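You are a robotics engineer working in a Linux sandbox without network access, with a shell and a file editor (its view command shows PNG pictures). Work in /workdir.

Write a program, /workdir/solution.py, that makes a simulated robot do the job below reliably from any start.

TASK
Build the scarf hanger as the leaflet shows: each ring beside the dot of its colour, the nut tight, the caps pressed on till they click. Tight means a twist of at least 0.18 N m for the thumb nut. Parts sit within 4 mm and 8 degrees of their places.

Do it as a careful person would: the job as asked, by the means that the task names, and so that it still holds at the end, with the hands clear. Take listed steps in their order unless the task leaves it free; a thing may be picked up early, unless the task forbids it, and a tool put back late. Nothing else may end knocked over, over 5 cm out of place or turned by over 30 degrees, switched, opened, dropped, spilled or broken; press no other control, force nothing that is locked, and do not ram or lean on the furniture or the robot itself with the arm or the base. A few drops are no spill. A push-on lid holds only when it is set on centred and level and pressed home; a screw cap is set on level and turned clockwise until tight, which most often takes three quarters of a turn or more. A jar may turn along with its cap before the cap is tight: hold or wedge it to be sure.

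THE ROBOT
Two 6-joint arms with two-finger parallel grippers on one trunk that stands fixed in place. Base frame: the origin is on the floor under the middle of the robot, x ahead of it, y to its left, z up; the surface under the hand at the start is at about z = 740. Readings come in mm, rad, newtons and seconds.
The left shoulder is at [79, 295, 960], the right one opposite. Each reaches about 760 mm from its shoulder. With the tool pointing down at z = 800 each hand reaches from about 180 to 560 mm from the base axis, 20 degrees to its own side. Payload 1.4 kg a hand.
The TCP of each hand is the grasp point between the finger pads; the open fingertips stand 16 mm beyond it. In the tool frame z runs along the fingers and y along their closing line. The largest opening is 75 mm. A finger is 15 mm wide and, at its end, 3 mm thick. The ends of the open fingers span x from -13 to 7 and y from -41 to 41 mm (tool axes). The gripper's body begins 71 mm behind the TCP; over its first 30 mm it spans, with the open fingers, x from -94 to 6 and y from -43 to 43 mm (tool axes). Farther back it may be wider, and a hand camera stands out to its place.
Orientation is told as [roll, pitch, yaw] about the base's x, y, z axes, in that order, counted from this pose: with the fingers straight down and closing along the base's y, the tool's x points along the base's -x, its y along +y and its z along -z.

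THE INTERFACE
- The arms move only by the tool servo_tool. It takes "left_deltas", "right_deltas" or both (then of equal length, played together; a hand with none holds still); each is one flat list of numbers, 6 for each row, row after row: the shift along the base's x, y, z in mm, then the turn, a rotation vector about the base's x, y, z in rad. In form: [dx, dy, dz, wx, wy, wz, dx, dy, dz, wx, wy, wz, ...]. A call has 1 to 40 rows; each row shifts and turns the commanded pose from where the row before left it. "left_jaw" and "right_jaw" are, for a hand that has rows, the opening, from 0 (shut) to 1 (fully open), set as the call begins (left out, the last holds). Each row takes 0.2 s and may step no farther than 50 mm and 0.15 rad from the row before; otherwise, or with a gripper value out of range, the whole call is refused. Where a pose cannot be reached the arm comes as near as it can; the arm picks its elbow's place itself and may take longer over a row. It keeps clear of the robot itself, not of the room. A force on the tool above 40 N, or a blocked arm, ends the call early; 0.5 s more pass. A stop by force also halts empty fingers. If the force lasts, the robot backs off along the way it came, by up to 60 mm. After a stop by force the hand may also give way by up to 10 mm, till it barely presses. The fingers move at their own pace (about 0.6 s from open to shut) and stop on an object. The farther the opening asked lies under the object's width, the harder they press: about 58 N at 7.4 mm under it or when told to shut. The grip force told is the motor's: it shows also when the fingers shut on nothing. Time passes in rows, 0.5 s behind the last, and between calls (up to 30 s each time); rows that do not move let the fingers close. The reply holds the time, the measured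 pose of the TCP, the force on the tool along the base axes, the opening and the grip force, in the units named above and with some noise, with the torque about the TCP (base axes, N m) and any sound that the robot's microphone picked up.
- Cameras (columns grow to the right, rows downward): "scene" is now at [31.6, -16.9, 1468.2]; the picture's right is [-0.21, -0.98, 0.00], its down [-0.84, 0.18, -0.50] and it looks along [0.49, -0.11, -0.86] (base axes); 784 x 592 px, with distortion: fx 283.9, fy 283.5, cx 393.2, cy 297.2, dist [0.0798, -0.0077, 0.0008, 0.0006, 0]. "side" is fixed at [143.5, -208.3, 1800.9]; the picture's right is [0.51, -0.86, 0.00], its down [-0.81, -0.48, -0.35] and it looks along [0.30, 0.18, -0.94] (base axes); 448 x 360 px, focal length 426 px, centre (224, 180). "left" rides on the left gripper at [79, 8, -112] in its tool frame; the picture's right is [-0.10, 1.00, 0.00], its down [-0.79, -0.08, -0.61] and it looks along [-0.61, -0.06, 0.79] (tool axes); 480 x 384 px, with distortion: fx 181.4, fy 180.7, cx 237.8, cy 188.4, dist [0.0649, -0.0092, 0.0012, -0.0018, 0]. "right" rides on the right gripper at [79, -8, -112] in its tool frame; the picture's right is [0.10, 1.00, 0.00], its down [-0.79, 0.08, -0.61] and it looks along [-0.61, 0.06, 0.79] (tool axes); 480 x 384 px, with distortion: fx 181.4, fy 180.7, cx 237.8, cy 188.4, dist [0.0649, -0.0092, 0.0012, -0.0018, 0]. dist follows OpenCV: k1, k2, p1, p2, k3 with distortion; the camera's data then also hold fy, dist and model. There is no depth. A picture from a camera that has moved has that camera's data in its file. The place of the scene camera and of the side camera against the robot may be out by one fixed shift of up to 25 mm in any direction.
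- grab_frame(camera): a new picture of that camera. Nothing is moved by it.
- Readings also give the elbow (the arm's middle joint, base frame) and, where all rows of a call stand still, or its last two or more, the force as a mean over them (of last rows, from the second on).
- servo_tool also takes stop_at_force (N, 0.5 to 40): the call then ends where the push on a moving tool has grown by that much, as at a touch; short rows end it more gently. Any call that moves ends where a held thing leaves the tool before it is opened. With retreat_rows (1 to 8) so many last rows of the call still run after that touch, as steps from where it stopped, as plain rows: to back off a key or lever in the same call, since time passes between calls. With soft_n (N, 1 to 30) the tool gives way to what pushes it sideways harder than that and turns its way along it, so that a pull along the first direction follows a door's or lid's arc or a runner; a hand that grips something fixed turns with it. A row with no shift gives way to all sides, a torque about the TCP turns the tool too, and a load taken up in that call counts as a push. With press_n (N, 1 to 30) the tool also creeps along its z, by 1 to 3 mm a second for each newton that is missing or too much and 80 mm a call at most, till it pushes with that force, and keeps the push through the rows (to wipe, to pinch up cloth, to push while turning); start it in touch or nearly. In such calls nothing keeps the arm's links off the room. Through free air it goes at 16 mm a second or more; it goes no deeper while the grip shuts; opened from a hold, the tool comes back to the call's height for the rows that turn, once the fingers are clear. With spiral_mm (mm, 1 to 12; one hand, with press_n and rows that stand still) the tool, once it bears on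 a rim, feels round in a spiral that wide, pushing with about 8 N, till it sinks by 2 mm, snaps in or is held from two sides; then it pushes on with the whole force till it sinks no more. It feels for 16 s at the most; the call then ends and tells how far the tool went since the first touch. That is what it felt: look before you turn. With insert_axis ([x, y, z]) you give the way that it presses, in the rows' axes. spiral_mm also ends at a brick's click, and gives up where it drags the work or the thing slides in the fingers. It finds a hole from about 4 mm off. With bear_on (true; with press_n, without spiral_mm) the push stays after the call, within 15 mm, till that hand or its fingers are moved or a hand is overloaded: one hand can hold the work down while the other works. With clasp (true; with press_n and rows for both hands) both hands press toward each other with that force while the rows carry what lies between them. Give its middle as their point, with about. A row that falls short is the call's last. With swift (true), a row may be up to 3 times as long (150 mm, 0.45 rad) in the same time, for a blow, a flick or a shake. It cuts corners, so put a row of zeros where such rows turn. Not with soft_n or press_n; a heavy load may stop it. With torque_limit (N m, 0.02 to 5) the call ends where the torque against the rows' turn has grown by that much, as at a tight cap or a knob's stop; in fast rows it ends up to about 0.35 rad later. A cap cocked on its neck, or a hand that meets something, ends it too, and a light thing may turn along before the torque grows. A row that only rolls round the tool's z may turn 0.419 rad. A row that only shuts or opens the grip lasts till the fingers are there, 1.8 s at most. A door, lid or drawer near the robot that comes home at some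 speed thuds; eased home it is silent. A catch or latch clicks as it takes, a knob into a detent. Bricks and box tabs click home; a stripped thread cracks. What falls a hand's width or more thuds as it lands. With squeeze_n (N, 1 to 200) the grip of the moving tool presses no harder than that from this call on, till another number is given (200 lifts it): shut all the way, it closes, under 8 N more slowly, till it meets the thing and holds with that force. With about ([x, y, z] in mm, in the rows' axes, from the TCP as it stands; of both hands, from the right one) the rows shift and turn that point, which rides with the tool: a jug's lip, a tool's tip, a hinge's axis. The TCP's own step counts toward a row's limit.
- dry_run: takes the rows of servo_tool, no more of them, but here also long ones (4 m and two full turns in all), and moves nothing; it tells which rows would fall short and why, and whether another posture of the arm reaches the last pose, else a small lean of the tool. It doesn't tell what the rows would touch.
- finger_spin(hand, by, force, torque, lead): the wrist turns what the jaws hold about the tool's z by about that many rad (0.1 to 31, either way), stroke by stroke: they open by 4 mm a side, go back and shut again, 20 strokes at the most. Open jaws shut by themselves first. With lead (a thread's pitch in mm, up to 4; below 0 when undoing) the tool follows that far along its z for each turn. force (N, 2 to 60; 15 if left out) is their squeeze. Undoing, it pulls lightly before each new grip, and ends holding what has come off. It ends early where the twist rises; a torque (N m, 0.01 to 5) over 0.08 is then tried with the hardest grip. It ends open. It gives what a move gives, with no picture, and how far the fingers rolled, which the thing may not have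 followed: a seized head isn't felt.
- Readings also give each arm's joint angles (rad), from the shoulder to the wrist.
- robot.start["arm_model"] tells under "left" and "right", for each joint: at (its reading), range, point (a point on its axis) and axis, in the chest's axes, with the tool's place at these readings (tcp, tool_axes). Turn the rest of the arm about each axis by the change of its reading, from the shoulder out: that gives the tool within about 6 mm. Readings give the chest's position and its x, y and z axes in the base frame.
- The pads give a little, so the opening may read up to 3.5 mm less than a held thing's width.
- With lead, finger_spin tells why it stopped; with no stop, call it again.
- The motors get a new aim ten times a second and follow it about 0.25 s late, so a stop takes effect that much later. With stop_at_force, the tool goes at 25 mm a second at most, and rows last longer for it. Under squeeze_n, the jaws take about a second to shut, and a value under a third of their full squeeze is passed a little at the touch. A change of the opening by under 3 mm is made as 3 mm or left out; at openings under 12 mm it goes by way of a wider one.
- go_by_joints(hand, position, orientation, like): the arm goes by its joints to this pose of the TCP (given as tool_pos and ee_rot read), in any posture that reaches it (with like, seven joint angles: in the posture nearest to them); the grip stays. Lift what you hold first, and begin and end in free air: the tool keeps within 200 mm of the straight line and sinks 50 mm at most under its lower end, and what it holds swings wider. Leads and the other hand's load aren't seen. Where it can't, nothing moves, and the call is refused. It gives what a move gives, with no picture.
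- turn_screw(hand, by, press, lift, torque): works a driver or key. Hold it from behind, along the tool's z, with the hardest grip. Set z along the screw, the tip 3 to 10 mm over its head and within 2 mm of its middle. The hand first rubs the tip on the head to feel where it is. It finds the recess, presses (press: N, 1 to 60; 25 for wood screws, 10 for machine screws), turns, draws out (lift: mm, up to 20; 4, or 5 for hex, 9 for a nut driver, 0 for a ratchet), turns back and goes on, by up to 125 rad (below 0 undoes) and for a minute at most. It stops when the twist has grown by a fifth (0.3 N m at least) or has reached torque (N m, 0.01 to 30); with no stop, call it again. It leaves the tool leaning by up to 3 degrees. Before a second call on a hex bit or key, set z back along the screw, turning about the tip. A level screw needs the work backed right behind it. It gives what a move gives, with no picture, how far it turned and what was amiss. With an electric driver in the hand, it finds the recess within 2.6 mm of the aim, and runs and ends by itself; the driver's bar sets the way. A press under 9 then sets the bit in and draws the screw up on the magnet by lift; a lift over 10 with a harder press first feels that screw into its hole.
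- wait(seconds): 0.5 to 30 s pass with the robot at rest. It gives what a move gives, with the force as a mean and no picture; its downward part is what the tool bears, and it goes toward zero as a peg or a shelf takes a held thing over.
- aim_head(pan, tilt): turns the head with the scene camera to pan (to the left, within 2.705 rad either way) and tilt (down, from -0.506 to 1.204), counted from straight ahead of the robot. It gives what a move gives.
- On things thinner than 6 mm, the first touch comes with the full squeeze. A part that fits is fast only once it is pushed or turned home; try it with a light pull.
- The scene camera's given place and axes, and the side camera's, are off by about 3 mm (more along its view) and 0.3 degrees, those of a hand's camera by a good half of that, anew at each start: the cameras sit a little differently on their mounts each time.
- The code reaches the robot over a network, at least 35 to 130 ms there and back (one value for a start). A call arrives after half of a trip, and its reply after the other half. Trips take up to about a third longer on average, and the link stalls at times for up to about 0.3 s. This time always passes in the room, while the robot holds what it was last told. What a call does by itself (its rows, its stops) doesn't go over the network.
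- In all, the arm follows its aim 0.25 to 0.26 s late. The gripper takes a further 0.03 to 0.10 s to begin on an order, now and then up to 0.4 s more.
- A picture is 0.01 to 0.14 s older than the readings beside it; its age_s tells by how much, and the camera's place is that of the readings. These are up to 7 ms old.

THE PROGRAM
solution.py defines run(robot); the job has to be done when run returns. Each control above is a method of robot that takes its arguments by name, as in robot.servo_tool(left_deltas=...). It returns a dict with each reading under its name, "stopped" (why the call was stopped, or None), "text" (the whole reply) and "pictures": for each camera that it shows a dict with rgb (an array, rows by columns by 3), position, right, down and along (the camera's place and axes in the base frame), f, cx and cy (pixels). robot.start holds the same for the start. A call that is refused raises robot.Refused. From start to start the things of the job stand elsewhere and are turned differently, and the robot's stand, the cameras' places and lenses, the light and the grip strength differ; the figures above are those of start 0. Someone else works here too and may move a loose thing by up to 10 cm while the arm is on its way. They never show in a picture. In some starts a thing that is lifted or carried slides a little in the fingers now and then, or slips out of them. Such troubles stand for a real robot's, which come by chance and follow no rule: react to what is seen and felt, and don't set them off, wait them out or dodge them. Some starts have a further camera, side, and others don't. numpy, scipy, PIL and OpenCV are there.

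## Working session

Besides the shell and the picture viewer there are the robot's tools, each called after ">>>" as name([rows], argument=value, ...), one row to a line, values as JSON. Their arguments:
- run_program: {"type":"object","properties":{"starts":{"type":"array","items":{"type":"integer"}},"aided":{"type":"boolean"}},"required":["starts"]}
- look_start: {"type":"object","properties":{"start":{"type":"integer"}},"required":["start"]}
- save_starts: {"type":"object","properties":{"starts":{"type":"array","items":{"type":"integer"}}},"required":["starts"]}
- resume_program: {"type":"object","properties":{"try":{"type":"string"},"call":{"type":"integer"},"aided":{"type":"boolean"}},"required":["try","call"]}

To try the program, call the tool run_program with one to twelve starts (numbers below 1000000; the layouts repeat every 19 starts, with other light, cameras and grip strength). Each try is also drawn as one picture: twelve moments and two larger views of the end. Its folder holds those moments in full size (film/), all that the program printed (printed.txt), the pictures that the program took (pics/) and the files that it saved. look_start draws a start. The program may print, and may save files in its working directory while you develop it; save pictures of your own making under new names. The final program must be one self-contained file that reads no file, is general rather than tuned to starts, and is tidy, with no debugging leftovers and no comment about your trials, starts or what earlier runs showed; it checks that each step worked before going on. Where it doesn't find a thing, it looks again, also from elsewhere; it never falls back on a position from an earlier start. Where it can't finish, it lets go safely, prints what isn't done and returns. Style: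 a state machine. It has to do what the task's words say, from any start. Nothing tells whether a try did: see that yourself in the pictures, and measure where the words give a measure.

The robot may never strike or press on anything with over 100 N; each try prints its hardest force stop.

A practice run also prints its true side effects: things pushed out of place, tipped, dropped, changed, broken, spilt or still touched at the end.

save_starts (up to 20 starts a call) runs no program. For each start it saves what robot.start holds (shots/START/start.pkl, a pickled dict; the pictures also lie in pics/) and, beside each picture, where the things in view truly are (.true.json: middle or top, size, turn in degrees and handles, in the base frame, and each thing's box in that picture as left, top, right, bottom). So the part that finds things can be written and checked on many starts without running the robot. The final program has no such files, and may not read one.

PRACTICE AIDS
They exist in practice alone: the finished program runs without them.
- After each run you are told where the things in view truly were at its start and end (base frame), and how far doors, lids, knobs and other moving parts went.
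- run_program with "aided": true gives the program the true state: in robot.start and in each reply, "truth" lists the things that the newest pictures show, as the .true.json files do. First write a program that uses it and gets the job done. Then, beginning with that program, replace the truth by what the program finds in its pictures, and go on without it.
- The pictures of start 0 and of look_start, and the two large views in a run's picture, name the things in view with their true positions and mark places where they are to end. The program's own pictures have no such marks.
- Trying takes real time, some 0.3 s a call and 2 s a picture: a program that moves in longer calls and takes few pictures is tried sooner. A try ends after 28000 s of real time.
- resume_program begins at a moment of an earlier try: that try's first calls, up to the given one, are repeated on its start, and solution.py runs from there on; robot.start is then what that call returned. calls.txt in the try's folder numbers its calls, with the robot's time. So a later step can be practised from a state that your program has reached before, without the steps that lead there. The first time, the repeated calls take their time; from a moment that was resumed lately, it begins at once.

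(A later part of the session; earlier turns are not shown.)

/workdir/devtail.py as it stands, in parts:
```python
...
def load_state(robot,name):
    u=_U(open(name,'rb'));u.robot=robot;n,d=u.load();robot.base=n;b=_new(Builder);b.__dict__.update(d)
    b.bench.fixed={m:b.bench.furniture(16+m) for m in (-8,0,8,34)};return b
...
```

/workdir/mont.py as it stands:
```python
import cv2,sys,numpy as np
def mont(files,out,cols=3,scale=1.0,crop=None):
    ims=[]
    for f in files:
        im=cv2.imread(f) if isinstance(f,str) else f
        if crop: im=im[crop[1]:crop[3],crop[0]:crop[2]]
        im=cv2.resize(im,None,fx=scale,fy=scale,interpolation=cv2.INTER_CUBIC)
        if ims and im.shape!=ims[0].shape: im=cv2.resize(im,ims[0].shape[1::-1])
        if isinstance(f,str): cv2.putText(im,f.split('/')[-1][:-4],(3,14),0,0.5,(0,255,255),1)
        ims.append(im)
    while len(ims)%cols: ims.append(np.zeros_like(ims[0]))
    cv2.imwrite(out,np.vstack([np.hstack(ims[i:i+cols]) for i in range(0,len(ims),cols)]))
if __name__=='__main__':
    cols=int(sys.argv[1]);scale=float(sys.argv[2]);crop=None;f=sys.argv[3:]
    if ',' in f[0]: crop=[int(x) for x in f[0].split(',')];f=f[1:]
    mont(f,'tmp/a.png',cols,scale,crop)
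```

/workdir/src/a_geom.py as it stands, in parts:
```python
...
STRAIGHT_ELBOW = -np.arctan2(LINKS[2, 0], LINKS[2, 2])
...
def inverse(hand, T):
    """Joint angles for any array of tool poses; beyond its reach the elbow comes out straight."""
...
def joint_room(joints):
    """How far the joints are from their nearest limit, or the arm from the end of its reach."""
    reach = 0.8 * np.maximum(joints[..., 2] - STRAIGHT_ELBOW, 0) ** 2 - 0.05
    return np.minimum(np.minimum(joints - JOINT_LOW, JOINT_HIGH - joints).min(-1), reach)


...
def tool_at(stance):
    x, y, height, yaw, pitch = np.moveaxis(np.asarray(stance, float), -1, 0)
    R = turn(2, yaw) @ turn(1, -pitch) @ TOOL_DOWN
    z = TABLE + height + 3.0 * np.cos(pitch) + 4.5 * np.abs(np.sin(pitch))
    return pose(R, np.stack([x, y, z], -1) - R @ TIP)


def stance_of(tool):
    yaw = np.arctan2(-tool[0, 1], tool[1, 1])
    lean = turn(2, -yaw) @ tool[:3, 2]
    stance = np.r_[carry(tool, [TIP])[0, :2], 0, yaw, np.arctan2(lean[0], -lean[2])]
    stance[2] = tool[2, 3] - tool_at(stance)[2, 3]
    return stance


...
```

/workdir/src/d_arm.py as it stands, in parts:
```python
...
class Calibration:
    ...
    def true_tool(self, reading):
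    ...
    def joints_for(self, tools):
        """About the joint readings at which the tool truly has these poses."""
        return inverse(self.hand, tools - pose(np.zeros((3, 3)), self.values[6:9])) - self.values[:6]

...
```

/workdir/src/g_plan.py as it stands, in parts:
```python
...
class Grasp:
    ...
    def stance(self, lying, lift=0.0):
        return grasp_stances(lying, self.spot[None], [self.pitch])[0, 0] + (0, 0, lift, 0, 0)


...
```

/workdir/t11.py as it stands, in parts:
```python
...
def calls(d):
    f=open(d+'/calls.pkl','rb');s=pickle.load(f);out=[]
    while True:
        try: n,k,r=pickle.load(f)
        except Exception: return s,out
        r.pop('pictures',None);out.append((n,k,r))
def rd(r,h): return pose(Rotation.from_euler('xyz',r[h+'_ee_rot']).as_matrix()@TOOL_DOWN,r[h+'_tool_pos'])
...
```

View /workdir/runs/030_start60/film.png

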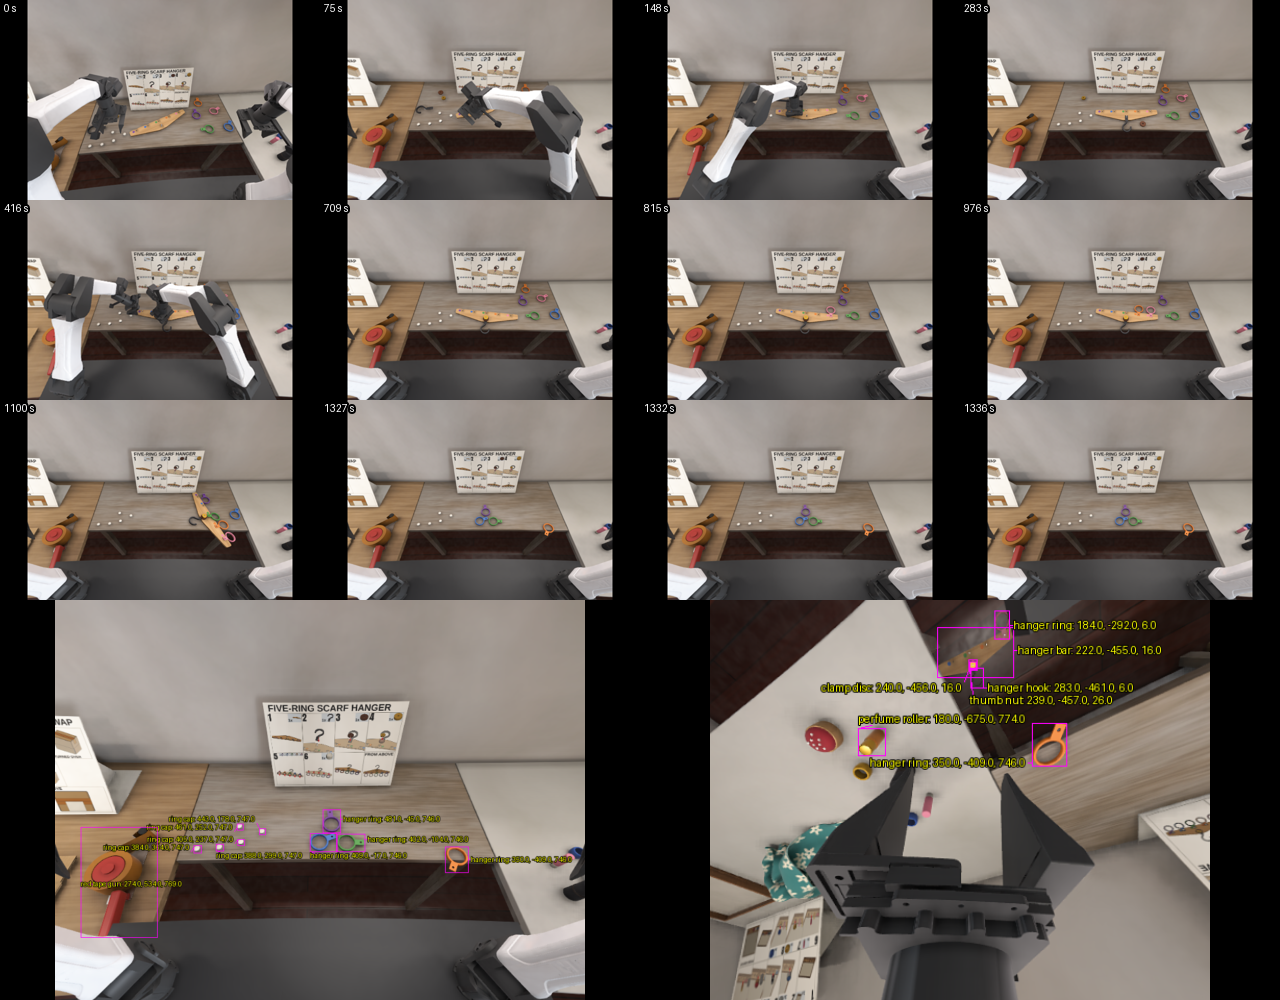

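```bash
cd /workdir && cat t15.py; cat t11.py; python3 t15.py runs/030_start60 430 440 right; python3 t15.py runs/030_start60 490 519 right
```

```text
from t11 import *
d=sys.argv[1];s,C=calls(d);h=sys.argv[4];prev=None
for i in range(int(sys.argv[2]),int(sys.argv[3])):
    n,k,r=C[i]
    if h+'_ee_rot' not in r: continue
    dl=np.reshape(k.get(h+'_deltas',np.zeros(6)),(-1,6));q=np.array(r[h+'_joint angles']);T=rd(r,h)
    print(i+1,len(dl),dl.sum(0)[:3],k.get(h+'_jaw',''),'moved',T[:3,3]-(prev[0] if prev else 0),'dq',np.round(1000*(q-(prev[1] if prev else 0))).astype(int),'w',r[h+'_grip_width'],'F',np.array(r.get(h+'_mean force',r[h+'_ft_force'])))
    prev=T[:3,3],q
print(q)
import sys,glob,os,pickle,re
for f in sorted(glob.glob('/workdir/src/*.py'))+['/workdir/devtail.py']: exec(compile(open(f).read(),f,'exec'))
def calls(d):
    f=open(d+'/calls.pkl','rb');s=pickle.load(f);out=[]
    while True:
        try: n,k,r=pickle.load(f)
        except Exception: return s,out
        r.pop('pictures',None);out.append((n,k,r))
def rd(r,h): return pose(Rotation.from_euler('xyz',r[h+'_ee_rot']).as_matrix()@TOOL_DOWN,r[h+'_tool_pos'])
if __name__=='__main__':
  for d in sys.argv[1:]:
    s,C=calls(d);seen=0
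    for i,(n,k,r) in enumerate(C):
        m=re.search(r'(left|right) hand out of reach.*\(row (\d+): (.*)\)',r['text']) or re.search(r'the (left|right) (forearm) (leant.*)',r['text'])
        if m and seen<4:
            seen+=1;h=m[1];T=rd(r,h)
            print(d[-7:],i+1,h,m[2],m[3][:50],'| st',stance_of(T),'q',np.array(r[h+'_joint angles']),'el',np.round(r[h+'_elbow']))
431 2 [0.  0.  1.5]  moved [ 413.4 -342.7  755.5] dq [-178  716    0 1787  771 1710 1588] w 24.1 F [ 0.5  0.  -0.7]
432 4 [0. 0. 0.] 0.0 moved [ 1.  -0.9  1.3] dq [-2 -6  0  4 -3  0  0] w 4.8 F [ 1.29  0.01 -0.19]
434 5 [ 0.5 -0.1 30.1]  moved [-0.7 -0.1 28.3] dq [  0 -68   0 -19  87   0   2] w 4.8 F [-0.1  0.2 -0.2]
435 28 [ 80.3 256.   -6.5]  moved [ 81.3 257.7  -3.2] dq [  609   564     0 -1049   363   -36  -812] w 4.8 F [ 1.55  1.17 -0.29]
437 5 [ 6.2  3.2 -3.2]  moved [ 3.   1.9 -9.8] dq [   0  119    0 -192   98  -14  -55] w 4.8 F [ 6.2  3.4 -0.4]
439 5 [ 0.   0.  32.9]  moved [-4.2 -3.1 28.9] dq [  -1    8    0 -130  141    0    0] w 4.8 F [ 4.   2.4 -0.4]
440 28 [ -84.3 -258.4  -31.1]  moved [ -80.8 -252.6  -18.7] dq [-601 -684    0 1374 -609   45  865] w 4.1 F [-3.1   1.17  0.39]
[-0.17  0.65  0.    1.77  0.85  1.71  1.59]
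491 4 [0. 0. 0.] 0.0 moved [ 412.8 -341.1  755.9] dq [-175  702    0 1812  750 1709 1593] w 5.4 F [ 0.72  0.02 -0.26]
493 5 [ 0.5 -0.1 30.1]  moved [-0.5  0.3 28.9] dq [  2 -63   0 -32 102   0   0] w 5.4 F [-1.3 -0.6 -0.8]
494 28 [ 79.7 251.7  -4.5]  moved [ 79.7 252.8  -2.6] dq [  599   551     0 -1026   356   -39  -811] w 5.4 F [-0.11  0.21 -0.48]
496 6 [ 6.6  1.9 -4.2]  moved [ 9.   3.2 -2.3] dq [   3   79    0 -147   52  -12 -121] w 5.4 F [ 6.1  3.7 -1.1]
498 3 [ 3.7  0.8 -3. ]  moved [ 3.3  0.2 -3.7] dq [ -3  50   0 -87  40   0   0] w 5.4 F [3.5 2.8 0.2]
500 2 [ 0.2 -0.2 -3.5]  moved [-1.  -0.4 -3.1] dq [  0  -5   0  25 -17   0   0] w 5.4 F [2.2 1.3 0.7]
502 2 [0.  0.  3.1]  moved [ 0.3 -0.3  0.1] dq [  0   9   0 -20  12   0   0] w 5.4 F [2.6 2.  0. ]
503 2 [0.  0.  3.1]  moved [-1.5 -0.8  1.6] dq [ 0  2  0 -7 14  0  0] w 5.4 F [ 4.5  2.4 -0.5]
504 2 [0.  0.  1.6]  moved [-0.6 -0.4  0.9] dq [-2 -9  0 13 -3  0 -1] w 5.4 F [ 4.2  3.3 -0.5]
505 2 [0.  0.  1.5]  moved [0.4 0.6 0.3] dq [  2   7   0 -14   6   0   1] w 5.4 F [ 2.1  1.2 -0.3]
507 4 [8.2 4.2 0. ]  moved [ -4.2  -1.7 -11.2] dq [   0  134    0 -224  133    0    0] w 5.4 F [ 2.4  1.2 -1.9]
509 5 [-0.1  0.  39.8]  moved [13.6  5.3 44.9] dq [ -2 -85   0 -15  14  -2  -1] w 5.4 F [-0.1 -0.4  1.3]
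510 29 [ -97.6 -258.4  -28.8]  moved [-107.4 -257.2  -35. ] dq [-609 -714    0 1525 -628   30  900] w 5.1 F [-3.86  1.54  2.05]
511 9 [ -0.4   0.1 -20. ]  moved [ 2.3 -1.5 -6.4] dq [ -3  19   0  -4 -19   0   7] w 5.1 F [-1.84  0.53  9.42]
512 3 [ 0.  0. -2.]  moved [ 0.3 -0.1 -0.1] dq [ 0  2  0 -1  0 -2 -1] w 5.1 F [-2.86  0.25 10.83]
513 3 [ 0.3 -0.1 15. ]  moved [ 0.1 -0.3  0.1] dq [-2  0  0  0  0  0  0] w 5.1 F [1.2 0.4 1.1]
514 2 [0.  0.  1.5]  moved [ 0.1  0.5 -0.1] dq [2 0 0 0 0 0 1] w 5.1 F [0.3 0.3 2. ]
515 2 [0.  0.  1.5]  moved [ 0.  -0.2  0. ] dq [0 0 0 0 0 0 2] w 5.1 F [-0.1  0.4  0.3]
516 2 [0.  0.  1.5]  moved [0. 0. 0.] dq [0 0 0 0 0 0 0] w 5.1 F [-0.8 -0.2 -0.5]
517 2 [0.  0.  1.5]  moved [ 0.  -0.2  0.1] dq [-2  0  0  0  1  0  2] w 5.1 F [-0.2  0.8 -0.1]
518 3 [0. 0. 0.] 0.2546666666666667 moved [0.9 0.2 0.1] dq [ 2 -2  0  0 -3  0  0] w 19.0 F [ 0.46 -0.1  -0.59]
519 5 [ 0.5 -0.1 32.1]  moved [ 1.2  0.2 32.6] dq [  0 -70   0 -35 103   0   0] w 19.0 F [-1.9  0.6  0.5]
[-0.19  0.61  0.    1.76  0.91  1.68  1.57]
```

```bash
cd /workdir && cat src/a_geom.py | sed -n '60,194p'; cd runs/030_start60; python3 ../../mont.py 3 0.45 o152_bar.jpg o154_bar.jpg o160_bar.jpg o162_bar.jpg o168_bar.jpg o170_bar.jpg o174_bar.jpg o176_bar.jpg o178_bar.jpg 2>&1 | tail -1; cd /workdir; python3 mont.py 3 0.45 runs/030_start60/o{152,154,160,162,168,170,174,176,178}_bar.jpg
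```

```text
    """The level pose at height z that looks from eye most like T."""
    sight = T[:3, 3] - eye
    return flat(*(eye + sight * (z - eye[2]) / sight[2])[:2], yaw_of(T), z)


def raised(T, height):
    T = T.copy()
    T[..., 2, 3] += height
    return T


def carry(T, points):
    """Points of T's frame in the outer frame."""
    return np.asarray(points, float) @ np.swapaxes(T[..., :3, :3], -1, -2) + T[..., None, :3, 3]


def nudged(T, step):
    """T shifted by step[:3] and turned about its own origin by step[3:], in the outer frame's axes."""
    step = np.asarray(step, float)
    return pose(Rotation.from_rotvec(step[..., 3:6]).as_matrix() @ T[..., :3, :3], T[..., :3, 3] + step[..., :3])


def gap(A, B):
    """The step that nudges B onto A."""
    spin = Rotation.from_matrix(A[..., :3, :3] @ np.swapaxes(B[..., :3, :3], -1, -2)).as_rotvec()
    return np.concatenate([A[..., :3, 3] - B[..., :3, 3], spin], -1)


def wrapped(angle):
    return (angle + np.pi) % (2 * np.pi) - np.pi


inv = np.linalg.inv
norm = np.linalg.norm


# ---------------------------------------------------------------- kinematics

ARM_BASE = {"left": np.array([60.0, 300.0, 960.0]), "right": np.array([60.0, -300.0, 960.0])}
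LINKS = np.array([[20, 0, 0], [0, 0, 264], [245, 0, 60], [0, 0, -74], [0, 0, 0], [-44, 0, -166.3]])
JOINT_AXES = (2, 1, 1, 1, 0, 2)
STRAIGHT_ELBOW = -np.arctan2(LINKS[2, 0], LINKS[2, 2])
JOINT_LOW = np.array([-2.0, -1.0, -1.5, -3.0, -1.4, -1.95])
JOINT_HIGH = np.array([2.0, 1.9, 1.38, -0.12, 1.4, 1.95])


def forward(hand, joints):
    """The tool's pose and the ends of the links, for any array of joint angles."""
    R, p, ends = np.eye(3), ARM_BASE[hand], []
    for i, axis in enumerate(JOINT_AXES):
        R = R @ turn(axis, joints[..., i])
        p = p + R @ LINKS[i]
        ends.append(p)
    return pose(R @ TOOL_DOWN, p), np.stack(ends, -2)


def inverse(hand, T):
    """Joint angles for any array of tool poses; beyond its reach the elbow comes out straight."""
    wrist = T[..., :3, 3] + T[..., :3, :3] @ LINKS[5] - ARM_BASE[hand]
    swing = np.arctan2(wrist[..., 1], wrist[..., 0])
    M = turn(2, -swing) @ T[..., :3, :3] @ TOOL_DOWN
    pitch = np.arctan2(M[..., 0, 2], M[..., 2, 2])
    out = np.hypot(wrist[..., 0], wrist[..., 1]) - LINKS[0, 0] - LINKS[3, 2] * np.sin(pitch)
    up = wrist[..., 2] - LINKS[3, 2] * np.cos(pitch)
    upper, fore, span = norm(LINKS[1]), norm(LINKS[2]), np.hypot(out, up)
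    shoulder = np.arctan2(out, up) - np.arccos(np.clip((upper**2 + span**2 - fore**2) / (2 * upper * span), -1, 1))
    elbow = np.arccos(np.clip((span**2 - upper**2 - fore**2) / (2 * upper * fore), -1, 1))
    elbow = elbow + STRAIGHT_ELBOW
    return np.stack([swing, shoulder, elbow, pitch - shoulder - elbow,
                     np.arcsin(np.clip(-M[..., 1, 2], -1, 1)), np.arctan2(M[..., 1, 0], M[..., 1, 1])], -1)


def joint_room(joints):
    """How far the joints are from their nearest limit, or the arm from the end of its reach."""
    reach = 0.8 * np.maximum(joints[..., 2] - STRAIGHT_ELBOW, 0) ** 2 - 0.05
    return np.minimum(np.minimum(joints - JOINT_LOW, JOINT_HIGH - joints).min(-1), reach)


def body_room(hand, points):
    """How far each set of a hand's points keeps from the robot's deck and from the foot of its arm."""
    deck = np.max([points[..., 0] - 178, np.abs(points[..., 1]) - 498, points[..., 2] - 883], 0)
    return np.minimum(deck, norm(points[..., :2] - ARM_BASE[hand][:2], axis=-1) - 78).min(-1)


# A stance is (x, y, height, yaw, pitch): where the fingertips are, how high above the table they end,
# and how the hand is turned about the vertical and leans about its closing line, which stays level.
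TIP = np.array([0.5, 0.0, 13.0])


def tool_at(stance):
    x, y, height, yaw, pitch = np.moveaxis(np.asarray(stance, float), -1, 0)
    R = turn(2, yaw) @ turn(1, -pitch) @ TOOL_DOWN
    z = TABLE + height + 3.0 * np.cos(pitch) + 4.5 * np.abs(np.sin(pitch))
    return pose(R, np.stack([x, y, z], -1) - R @ TIP)


def stance_of(tool):
    yaw = np.arctan2(-tool[0, 1], tool[1, 1])
    lean = turn(2, -yaw) @ tool[:3, 2]
    stance = np.r_[carry(tool, [TIP])[0, :2], 0, yaw, np.arctan2(lean[0], -lean[2])]
    stance[2] = tool[2, 3] - tool_at(stance)[2, 3]
    return stance


def at_height(stance, height):
    stance = np.array(stance, float)
    stance[..., 2] = height
    return stance


# The hand's shape in the tool's frame; a finger's y counts from its pad.
FINGER = np.array([[-3, 0, 15.5], [4, 0, 15.5], [-3, 3, 15.5], [4, 3, 15.5], [-10, 0, 7], [6, 0, 7], [-10, 4.5, 7],
                   [6, 4.5, 7], [-24, 7, -9], [6, 7, -9], [-42, 18, -30], [8, 18, -30], [-60, 0, -50],
                   [9, 27, -56], [-90, 27, -66]])
BODY = np.array([(x, y * half, z) for z, half, xs in ((-70, 45, (-95, -44, 9)), (-100, 38, (-92, -44, 4)),
                                                      (-130, 34, (-78, -44, -10)), (-160, 36, (-80, -44, -8)))
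                 for x in xs for y in (-1, 0, 1)])
CAMERA_BOX = np.array([(x, y, z) for x, z in ((60, -110), (97, -97), (112, -117), (80, -145)) for y in (-26, 0, 26)])
PALM = np.vstack([BODY, CAMERA_BOX])
FINGER_EDGE = np.array([[-25.6, 37.72, -8.92], [-19.6, 37.41, -1.92], [-13.6, 37.3, 5.08], [-8.6, 37.37, 11.08],
                        [-3.6, 37.81, 17.08], [4.46, 38.8, 18.12], [5.4, 40.91, 14.26], [5.4, 41.97, 8.07],
                        [5.4, 43.07, 1.89], [5.4, 44.15, -4.3]])
FINGER_EDGE_NORMALS = np.array([[0, -1, 0]] * 5 + [[0.8, 0, 0.6]] + [[0, 0.9, 0.4]] * 4)
MIRROR = np.array([1, -1, 1])
WIDE_OPEN = 75.0


# The far end of the forearm, the wrist, and its motor that sticks out, from the middle of the wrist.
WRIST = np.array([(92, y, z) for y, z in ((-30, 0), (30, 0), (-20, -24), (20, -24), (0, 30))]
                 + [(x, y, z) for x, z in ((45, -30), (0, 0), (30, 74)) for y in (-40, 0, 40)])


def fingers(width):
    finger = FINGER + (0, width / 2, 0)
    return np.array([finger, finger * MIRROR])
```

View /workdir/tmp/a.png

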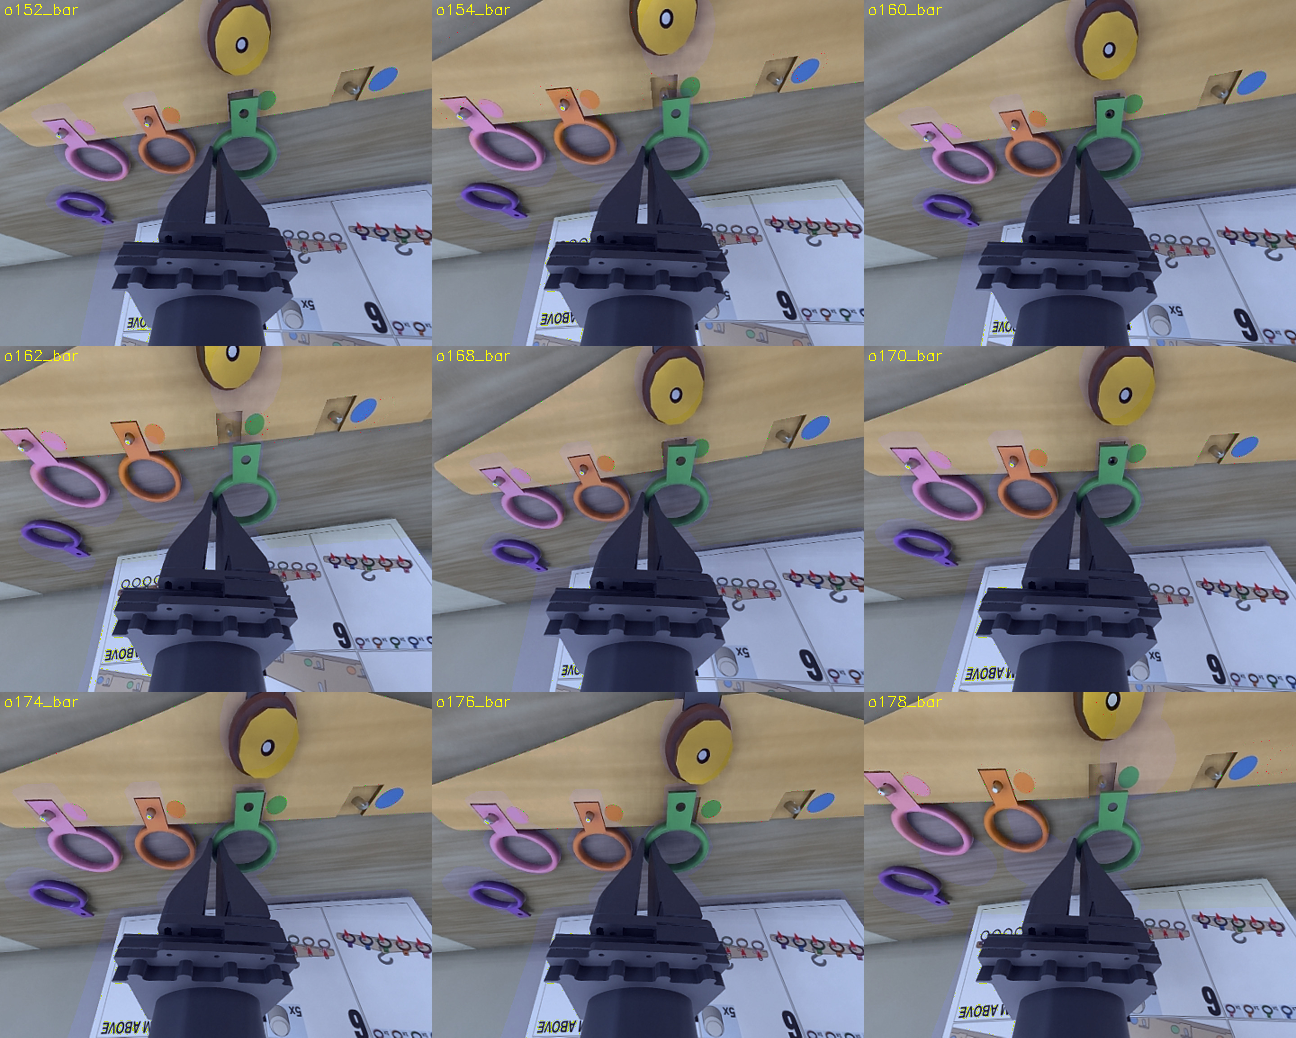

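```bash
cd /workdir && cat off.py; cat > t46.py <<'E'
from t11 import *
d='runs/030_start60';s,C=calls(d)
class R: pass
r_=R();b=load_state(r_,d+'/s493.pkl');arm=b.arms[1]
print(arm.calibration.values, STRAIGHT_ELBOW)
for i in (435,437,439,494,496,498,500,502,505,507,509):
    n,k,r=C[i-1];T=rd(r,'right');q=np.array(r['right_joint angles']);j=inverse('right',T)
    print(i,'q',q,'inv',j,'b %.2f'%(j[2]-STRAIGHT_ELBOW),'room %.2f'%joint_room(j),'true',stance_of(arm.calibration.true_tool(T)),'read',T[:3,3])
h=b.hop;st=h.end_grasp.stance(h.goal);print(st,arm.calibration.joints_for(tool_at(st)),joint_room(arm.calibration.joints_for(tool_at(st))))
E
python3 t46.py
```

```text
"""python3 off.py RUN_DIR CALL STATE [nstates]: replay from a checkpoint with current sources"""
import sys,glob,os
for f in sorted(glob.glob('/workdir/src/*.py'))+['/workdir/devtail.py']: exec(compile(open(f).read(),f,'exec'))
def resume(d,n,state=None):
    d=os.path.abspath(d);first=min(int(os.path.basename(f)[1:-4]) for f in glob.glob(d+'/s[0-9]*.pkl'));first=first if first>10 else 0
    b=load_state(Replay(d+'/calls.pkl',n-first),d+'/s%d.pkl'%n)
    if state: b.state=State[state]
    return b
def checkpoint(b): print('==',b.state.name)
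if __name__=='__main__':
    b=resume(sys.argv[1],int(sys.argv[2]),sys.argv[3]);os.system('rm -rf /workdir/tmp/rp');os.makedirs('/workdir/tmp/rp');os.chdir('/workdir/tmp/rp')
    try:
        for _ in range(int(sys.argv[4])): checkpoint(b);b.state=getattr(b,b.state.name.lower())()
    except (EOFError,Trouble) as e: print('END',e)
[  0.01  -0.03  -0.01  -0.11   0.    -0.03 -17.72   4.41   1.7    0.01   0.01  -0.01  -1.58   2.05   0.81   0.     0.01   0.  ] -1.3306253189347235
435 q [0.43 1.21 0.   0.72 1.22 1.67 0.78] inv [ 0.43  1.21 -0.85 -0.35 -0.1  -0.78] b 0.48 room 0.13 true [500.21 -65.2   25.3   -0.38   0.14] read [495.  -86.  781.9]
437 q [0.43 1.32 0.   0.53 1.32 1.66 0.72] inv [ 0.43  1.33 -1.05 -0.25 -0.09 -0.72] b 0.28 room 0.01 true [502.54 -63.35  14.56  -0.32   0.12] read [498.  -84.1 772.1]
439 q [0.43 1.33 0.   0.4  1.46 1.66 0.72] inv [ 0.43  1.34 -1.18 -0.11 -0.09 -0.72] b 0.15 room -0.03 true [498.08 -66.7   43.06  -0.32   0.1 ] read [493.8 -87.2 801. ]
494 q [0.43 1.19 0.   0.75 1.21 1.67 0.78] inv [ 0.43  1.19 -0.81 -0.36 -0.1  -0.78] b 0.52 room 0.16 true [497.2  -67.28  25.57  -0.38   0.14] read [492.  -88.  782.2]
496 q [0.43 1.27 0.   0.61 1.26 1.66 0.66] inv [ 0.43  1.27 -0.96 -0.31 -0.09 -0.66] b 0.37 room 0.06 true [505.97 -63.76  23.04  -0.26   0.14] read [501.  -84.8 779.9]
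498 q [0.43 1.32 0.   0.52 1.3  1.66 0.66] inv [ 0.43  1.32 -1.06 -0.27 -0.09 -0.66] b 0.27 room 0.01 true [509.17 -63.64  19.09  -0.26   0.14] read [504.3 -84.6 776.2]
500 q [0.43 1.31 0.   0.55 1.28 1.66 0.66] inv [ 0.43  1.31 -1.02 -0.29 -0.09 -0.66] b 0.31 room 0.03 true [508.19 -64.04  16.03  -0.26   0.14] read [503.3 -85.  773.1]
502 q [0.43 1.32 0.   0.53 1.29 1.66 0.66] inv [ 0.43  1.32 -1.05 -0.28 -0.09 -0.66] b 0.28 room 0.01 true [508.44 -64.39  16.03  -0.26   0.13] read [503.6 -85.3 773.2]
505 q [0.43 1.32 0.   0.52 1.31 1.66 0.66] inv [ 0.43  1.33 -1.06 -0.25 -0.09 -0.66] b 0.27 room 0.01 true [506.62 -65.05  18.65  -0.26   0.13] read [501.9 -85.9 776. ]
507 q [0.43 1.46 0.   0.29 1.45 1.66 0.66] inv [ 0.43  1.46 -1.27 -0.13 -0.09 -0.66] b 0.06 room -0.05 true [501.75 -67.11   6.48  -0.26   0.09] read [497.7 -87.6 764.8]
509 q [0.42 1.37 0.   0.28 1.46 1.66 0.66] inv [ 0.42  1.38 -1.31 -0.1  -0.09 -0.66] b 0.02 room -0.05 true [516.57 -61.12  53.24  -0.26   0.16] read [511.3 -82.3 809.7]
[499.62 -67.95   2.    -0.38   0.14] [ 0.42  1.26 -0.79 -0.42 -0.1  -0.78] 0.18139896837172675
```

```bash
cd /workdir && sed -n 1,179p src/b_view.py
```

```text
# ---------------------------------------------------------------- pictures

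class View:
    """A picture with its lens and the best known pose of its camera."""

    def __init__(self, picture):
        self.rgb = np.asarray(picture["rgb"], np.float32)
        u, _, v = np.linalg.svd(np.array([picture["right"], picture["down"], picture["along"]], float).T)
        self.pose = pose(u @ v, picture["position"])
        self.focal = np.array([picture["f"], picture.get("fy", picture["f"])])
        self.centre = np.array([picture["cx"], picture["cy"]])
        self.dist = np.array(picture.get("dist", np.zeros(5)), float)
        self.hidden = np.zeros(self.rgb.shape[:2], np.uint8)

    def within(self, frame):
        """The same view in another frame."""
        view = copy.copy(self)
        view.pose = inv(frame) @ self.pose
        return view

    def project(self, points):
        c = (np.asarray(points, float) - self.pose[:3, 3]) @ self.pose[:3, :3]
        depth = np.maximum(c[..., 2], np.maximum(0.45 * np.hypot(c[..., 0], c[..., 1]), 1e-6))
        x, y = c[..., 0] / depth, c[..., 1] / depth
        k1, k2, p1, p2 = self.dist[:4]
        r = x * x + y * y
        g = 1 + k1 * r + k2 * r * r
        bent = [x * g + 2 * p1 * x * y + p2 * (r + 2 * x * x), y * g + p1 * (r + 2 * y * y) + 2 * p2 * x * y]
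        return np.stack(bent, -1) * self.focal + self.centre

    def shows(self, pixels, border=3):
        """Which pixels lie in the picture and are not hidden."""
        rows, cols = self.hidden.shape
        u, v = np.round(pixels[..., 0]).astype(int), np.round(pixels[..., 1]).astype(int)
        inside = (u >= border) & (u < cols - border) & (v >= border) & (v < rows - border)
        return inside & (self.hidden[v.clip(0, rows - 1), u.clip(0, cols - 1)] == 0)

    def hide(self, points, margin=2):
        """Marks what lies behind the convex hull of these points."""
        sight = points - self.pose[:3, 3]
        points = points[sight @ self.pose[:3, 2] > 0.2 * norm(sight, axis=1)]
        if len(points):
            hull = cv2.convexHull(np.round(self.project(points)).astype(np.int32))
            cv2.fillConvexPoly(self.hidden, hull, 1)
            cv2.polylines(self.hidden, [hull], True, 1, 2 * margin + 1)

    def balance(self, table_points):
        """Scales the colours so that the bare table at these points comes out as (1, 1, 1), and gives
        overexposed wood its hue back."""
        pixels = self.project(table_points)
        pixels = pixels[self.shows(pixels)]
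        colours = 1 + (self.colours(pixels) if len(pixels) > 30 else self.rgb[self.hidden == 0][::17])
        usual = np.median(colours, 0)
        for _ in range(3):
            apart = np.abs(np.log(colours / usual)).max(1)
            usual = np.median(colours[apart <= max(0.25, np.quantile(apart, 0.2))], 0)
        raw, self.rgb = self.rgb, self.rgb / usual.astype(np.float32)
        r, g, b = np.moveaxis(self.rgb, -1, 0)
        np.maximum(g, b / np.exp(WOOD[1]), out=g, where=(raw[..., 1] > 248) & (raw[..., 2] < 230))
        np.maximum(r, g * np.exp(WOOD[0]), out=r, where=(raw[..., 0] > 248) & (b < 0.92 * g))

    def colours(self, pixels):
        at = [pixels[..., 1], pixels[..., 0]]
        return np.stack([map_coordinates(self.rgb[..., k], at, order=1, mode="nearest") for k in range(3)], -1)


# An outline has one row for each sample of an edge: its place (x, y), its outward normal (2), the
# wall that stands on it (foot z, top z, rounding at the foot, rounding at the top) and the tint (3)
# that grows from the outside to the inside, or ANY_TINT where any change of colour will do.
ANY_TINT = np.zeros(3)


def contrast(change, tints):
    """How much a change of colour, from the outside to the inside, looks like an edge."""
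    return np.where(np.any(tints, -1), (change * tints).sum(-1), 0.6 * norm(change, axis=-1))


def line(a, b, count, wall, tint=ANY_TINT):
    """Samples along a straight edge that has the thing on its left."""
    a, b = np.array(a, float), np.array(b, float)
    along = (b - a) / norm(b - a)
    places = a + (b - a) * ((np.arange(count) + 0.5) / count)[:, None]
    return np.c_[places, np.tile(np.r_[along[1], -along[0], wall, tint], (count, 1))]


def arc(centre, radius, count, wall, tint=ANY_TINT, span=(0, 360), hollow=False):
    """Samples along a round edge; a hollow one has the thing on its outside."""
    angles = np.radians(span[0] + (span[1] - span[0]) * (np.arange(count) + 0.5) / count)
    out = np.c_[np.cos(angles), np.sin(angles)]
    return np.c_[centre + radius * out, -out if hollow else out, np.tile(np.r_[wall, tint], (count, 1))]


def mark(z):
    """The wall of a flat mark or of a sharp rim."""
    return z, z, 0, 0


def silhouette(outline, T, eye):
    """The points of an outline that bound the thing as seen from eye, and their outward normals."""
    local_eye = carry(inv(T), [eye])[0]
    out = np.c_[outline[:, 2:4], np.zeros(len(outline))]
    foot, top, foot_round, top_round = outline[:, 4:8].T
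    points = np.c_[outline[:, :2], top]
    normals = np.cross(np.cross(UP, out), local_eye - points)
    normals /= norm(normals, axis=1, keepdims=True)
    far = normals[:, 2] > 0
    points[:, 2] = np.where(far, top - top_round, foot + foot_round)
    points += np.where(far, top_round, foot_round)[:, None] * (normals - out)
    return carry(T, points), normals @ T[:3, :3].T


def find_edges(view, points, normals, tints, reach):
    """Seeks each edge within reach pixels across its expected place. Gives which were in view, how far
    off each was found, how strong it was, and the pixels that it shifts for each mm of the point."""
    pixels = view.project(points)
    slopes = np.stack([view.project(points + 0.1 * axis) - pixels for axis in np.eye(3)], -1) / 0.1
    along = np.einsum("nij,nj->ni", slopes, np.cross(normals, points - view.pose[:3, 3]))
    along /= norm(along, axis=1, keepdims=True) + 1e-9
    across = along[:, ::-1] * [1, -1]
    across *= np.sign(np.einsum("ni,nij,nj->n", across, slopes, normals))[:, None]
    half = 2 if reach < 4 else 4
    steps = 0.5 * np.arange(-int(2 * reach) - half - 1, int(2 * reach) + half + 2)
    grid = pixels[:, None, None] + across[:, None, None] * steps[:, None, None]
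    grid = grid + along[:, None, None] * np.array([[-0.9], [0], [0.9]])
    profile = cv2.GaussianBlur(view.colours(grid).mean(2), (5, 1), 1.0, borderType=cv2.BORDER_REPLICATE)
    drop, steps = contrast(profile[:, :-2 * half] - profile[:, 2 * half:], tints[:, None]), steps[half:-half]
    best = np.argmax(drop[:, 1:-1] * np.exp(-0.5 * (steps[1:-1] / reach) ** 2), 1) + 1
    before, peak, after = (drop[np.arange(len(best)), best + k] for k in (-1, 0, 1))
    offsets = steps[best] + 0.25 * np.clip((before - after) / np.minimum(before - 2 * peak + after, -1e-9), -2, 2)
    strength = np.where((peak >= before) & (peak >= after), peak, 0)
    return view.shows(pixels), offsets, strength, np.einsum("ni,nij->nj", across, slopes)


class Fit:
    """An outline fitted to the edges in a picture, from an expected pose with the given spread.

    The seventh unknown is the swelling of the outline by blur, in pixels."""
    EDGE_NOISE, SWELL, FAINT = 0.35, 0.25, 0.03

    def __init__(self, view, outline, expected, spread, reaches=(6, 4, 2.5, 1.5, 1.5), begin=None):
        self.pose, self.swell = expected if begin is None else begin, 0.0
        prior = np.diag(np.r_[spread, self.SWELL] ** -2.0)
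        for reach in reaches:
            points, normals = silhouette(outline, self.pose, view.pose[:3, 3])
            self.seen, offsets, strength, slopes = find_edges(view, points, normals, outline[:, 8:], reach)
            found = self.seen & (strength > self.FAINT)
            J = np.c_[slopes, np.cross(points - self.pose[:3, 3], slopes), np.ones(len(points))]
            pull = prior @ np.r_[gap(expected, self.pose), 0]
            noise, step = max(self.EDGE_NOISE, reach / 5), np.r_[np.zeros(6), self.swell]
            for scale in (3, 1.5, 1, 1, 1):
                weights = found / ((scale * noise) ** 2 + (offsets - J @ step) ** 2)
                self.information = (J.T * weights) @ J
                step = np.linalg.solve(self.information + prior, J.T @ (weights * offsets) + pull)
            self.pose, self.swell = nudged(self.pose, step), step[6]
        self.misses = offsets - J @ step
        self.agree = found & (np.abs(self.misses) < 0.8)
        self.count = int(self.agree.sum())
        self.share = self.count / max(self.seen.sum(), 1)
        self.score = np.minimum(strength[self.agree] / 0.2, 1).sum() - np.sum((gap(self.pose, expected) / spread) ** 2) / 2


def best_fit(view, outline, expected, spread, tries=6):
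    """The best of the fits that begin at the likeliest of many poses, as edges lead only from near by."""
    eye = view.pose[:3, 3]
    points, normals = silhouette(outline, expected, eye)
    across = 1.7 * normals * norm(points - eye, axis=1, keepdims=True) / view.focal[0]
    steps = 1.3 * np.random.default_rng(0).normal(size=(200000 // len(outline), 6))
    moves = nudged(expected, steps * spread) @ inv(expected)
    smooth, sides = cv2.GaussianBlur(view.rgb, (0, 0), 0.7), []
    for side in (-1, 1):
        pixels = view.project(carry(moves, points + side * across))
        u, v = np.moveaxis(np.round(pixels).astype(int) * view.shows(pixels)[..., None], -1, 0)
        sides.append(np.where(u[..., None] > 0, smooth[v, u], np.nan))
    scores = np.nansum(np.clip(contrast(sides[0] - sides[1], outline[:, 8:]) / 0.2, -0.3, 1), 1) - (steps ** 2).sum(1) / 2
    begins = [expected, *(moves[np.argsort(-scores)[:3 * tries:3]] @ expected)]
    return max((Fit(view, outline, expected, spread, (3, 2, 1.5, 1.5), begin) for begin in begins),
               key=lambda fit: fit.score)
```

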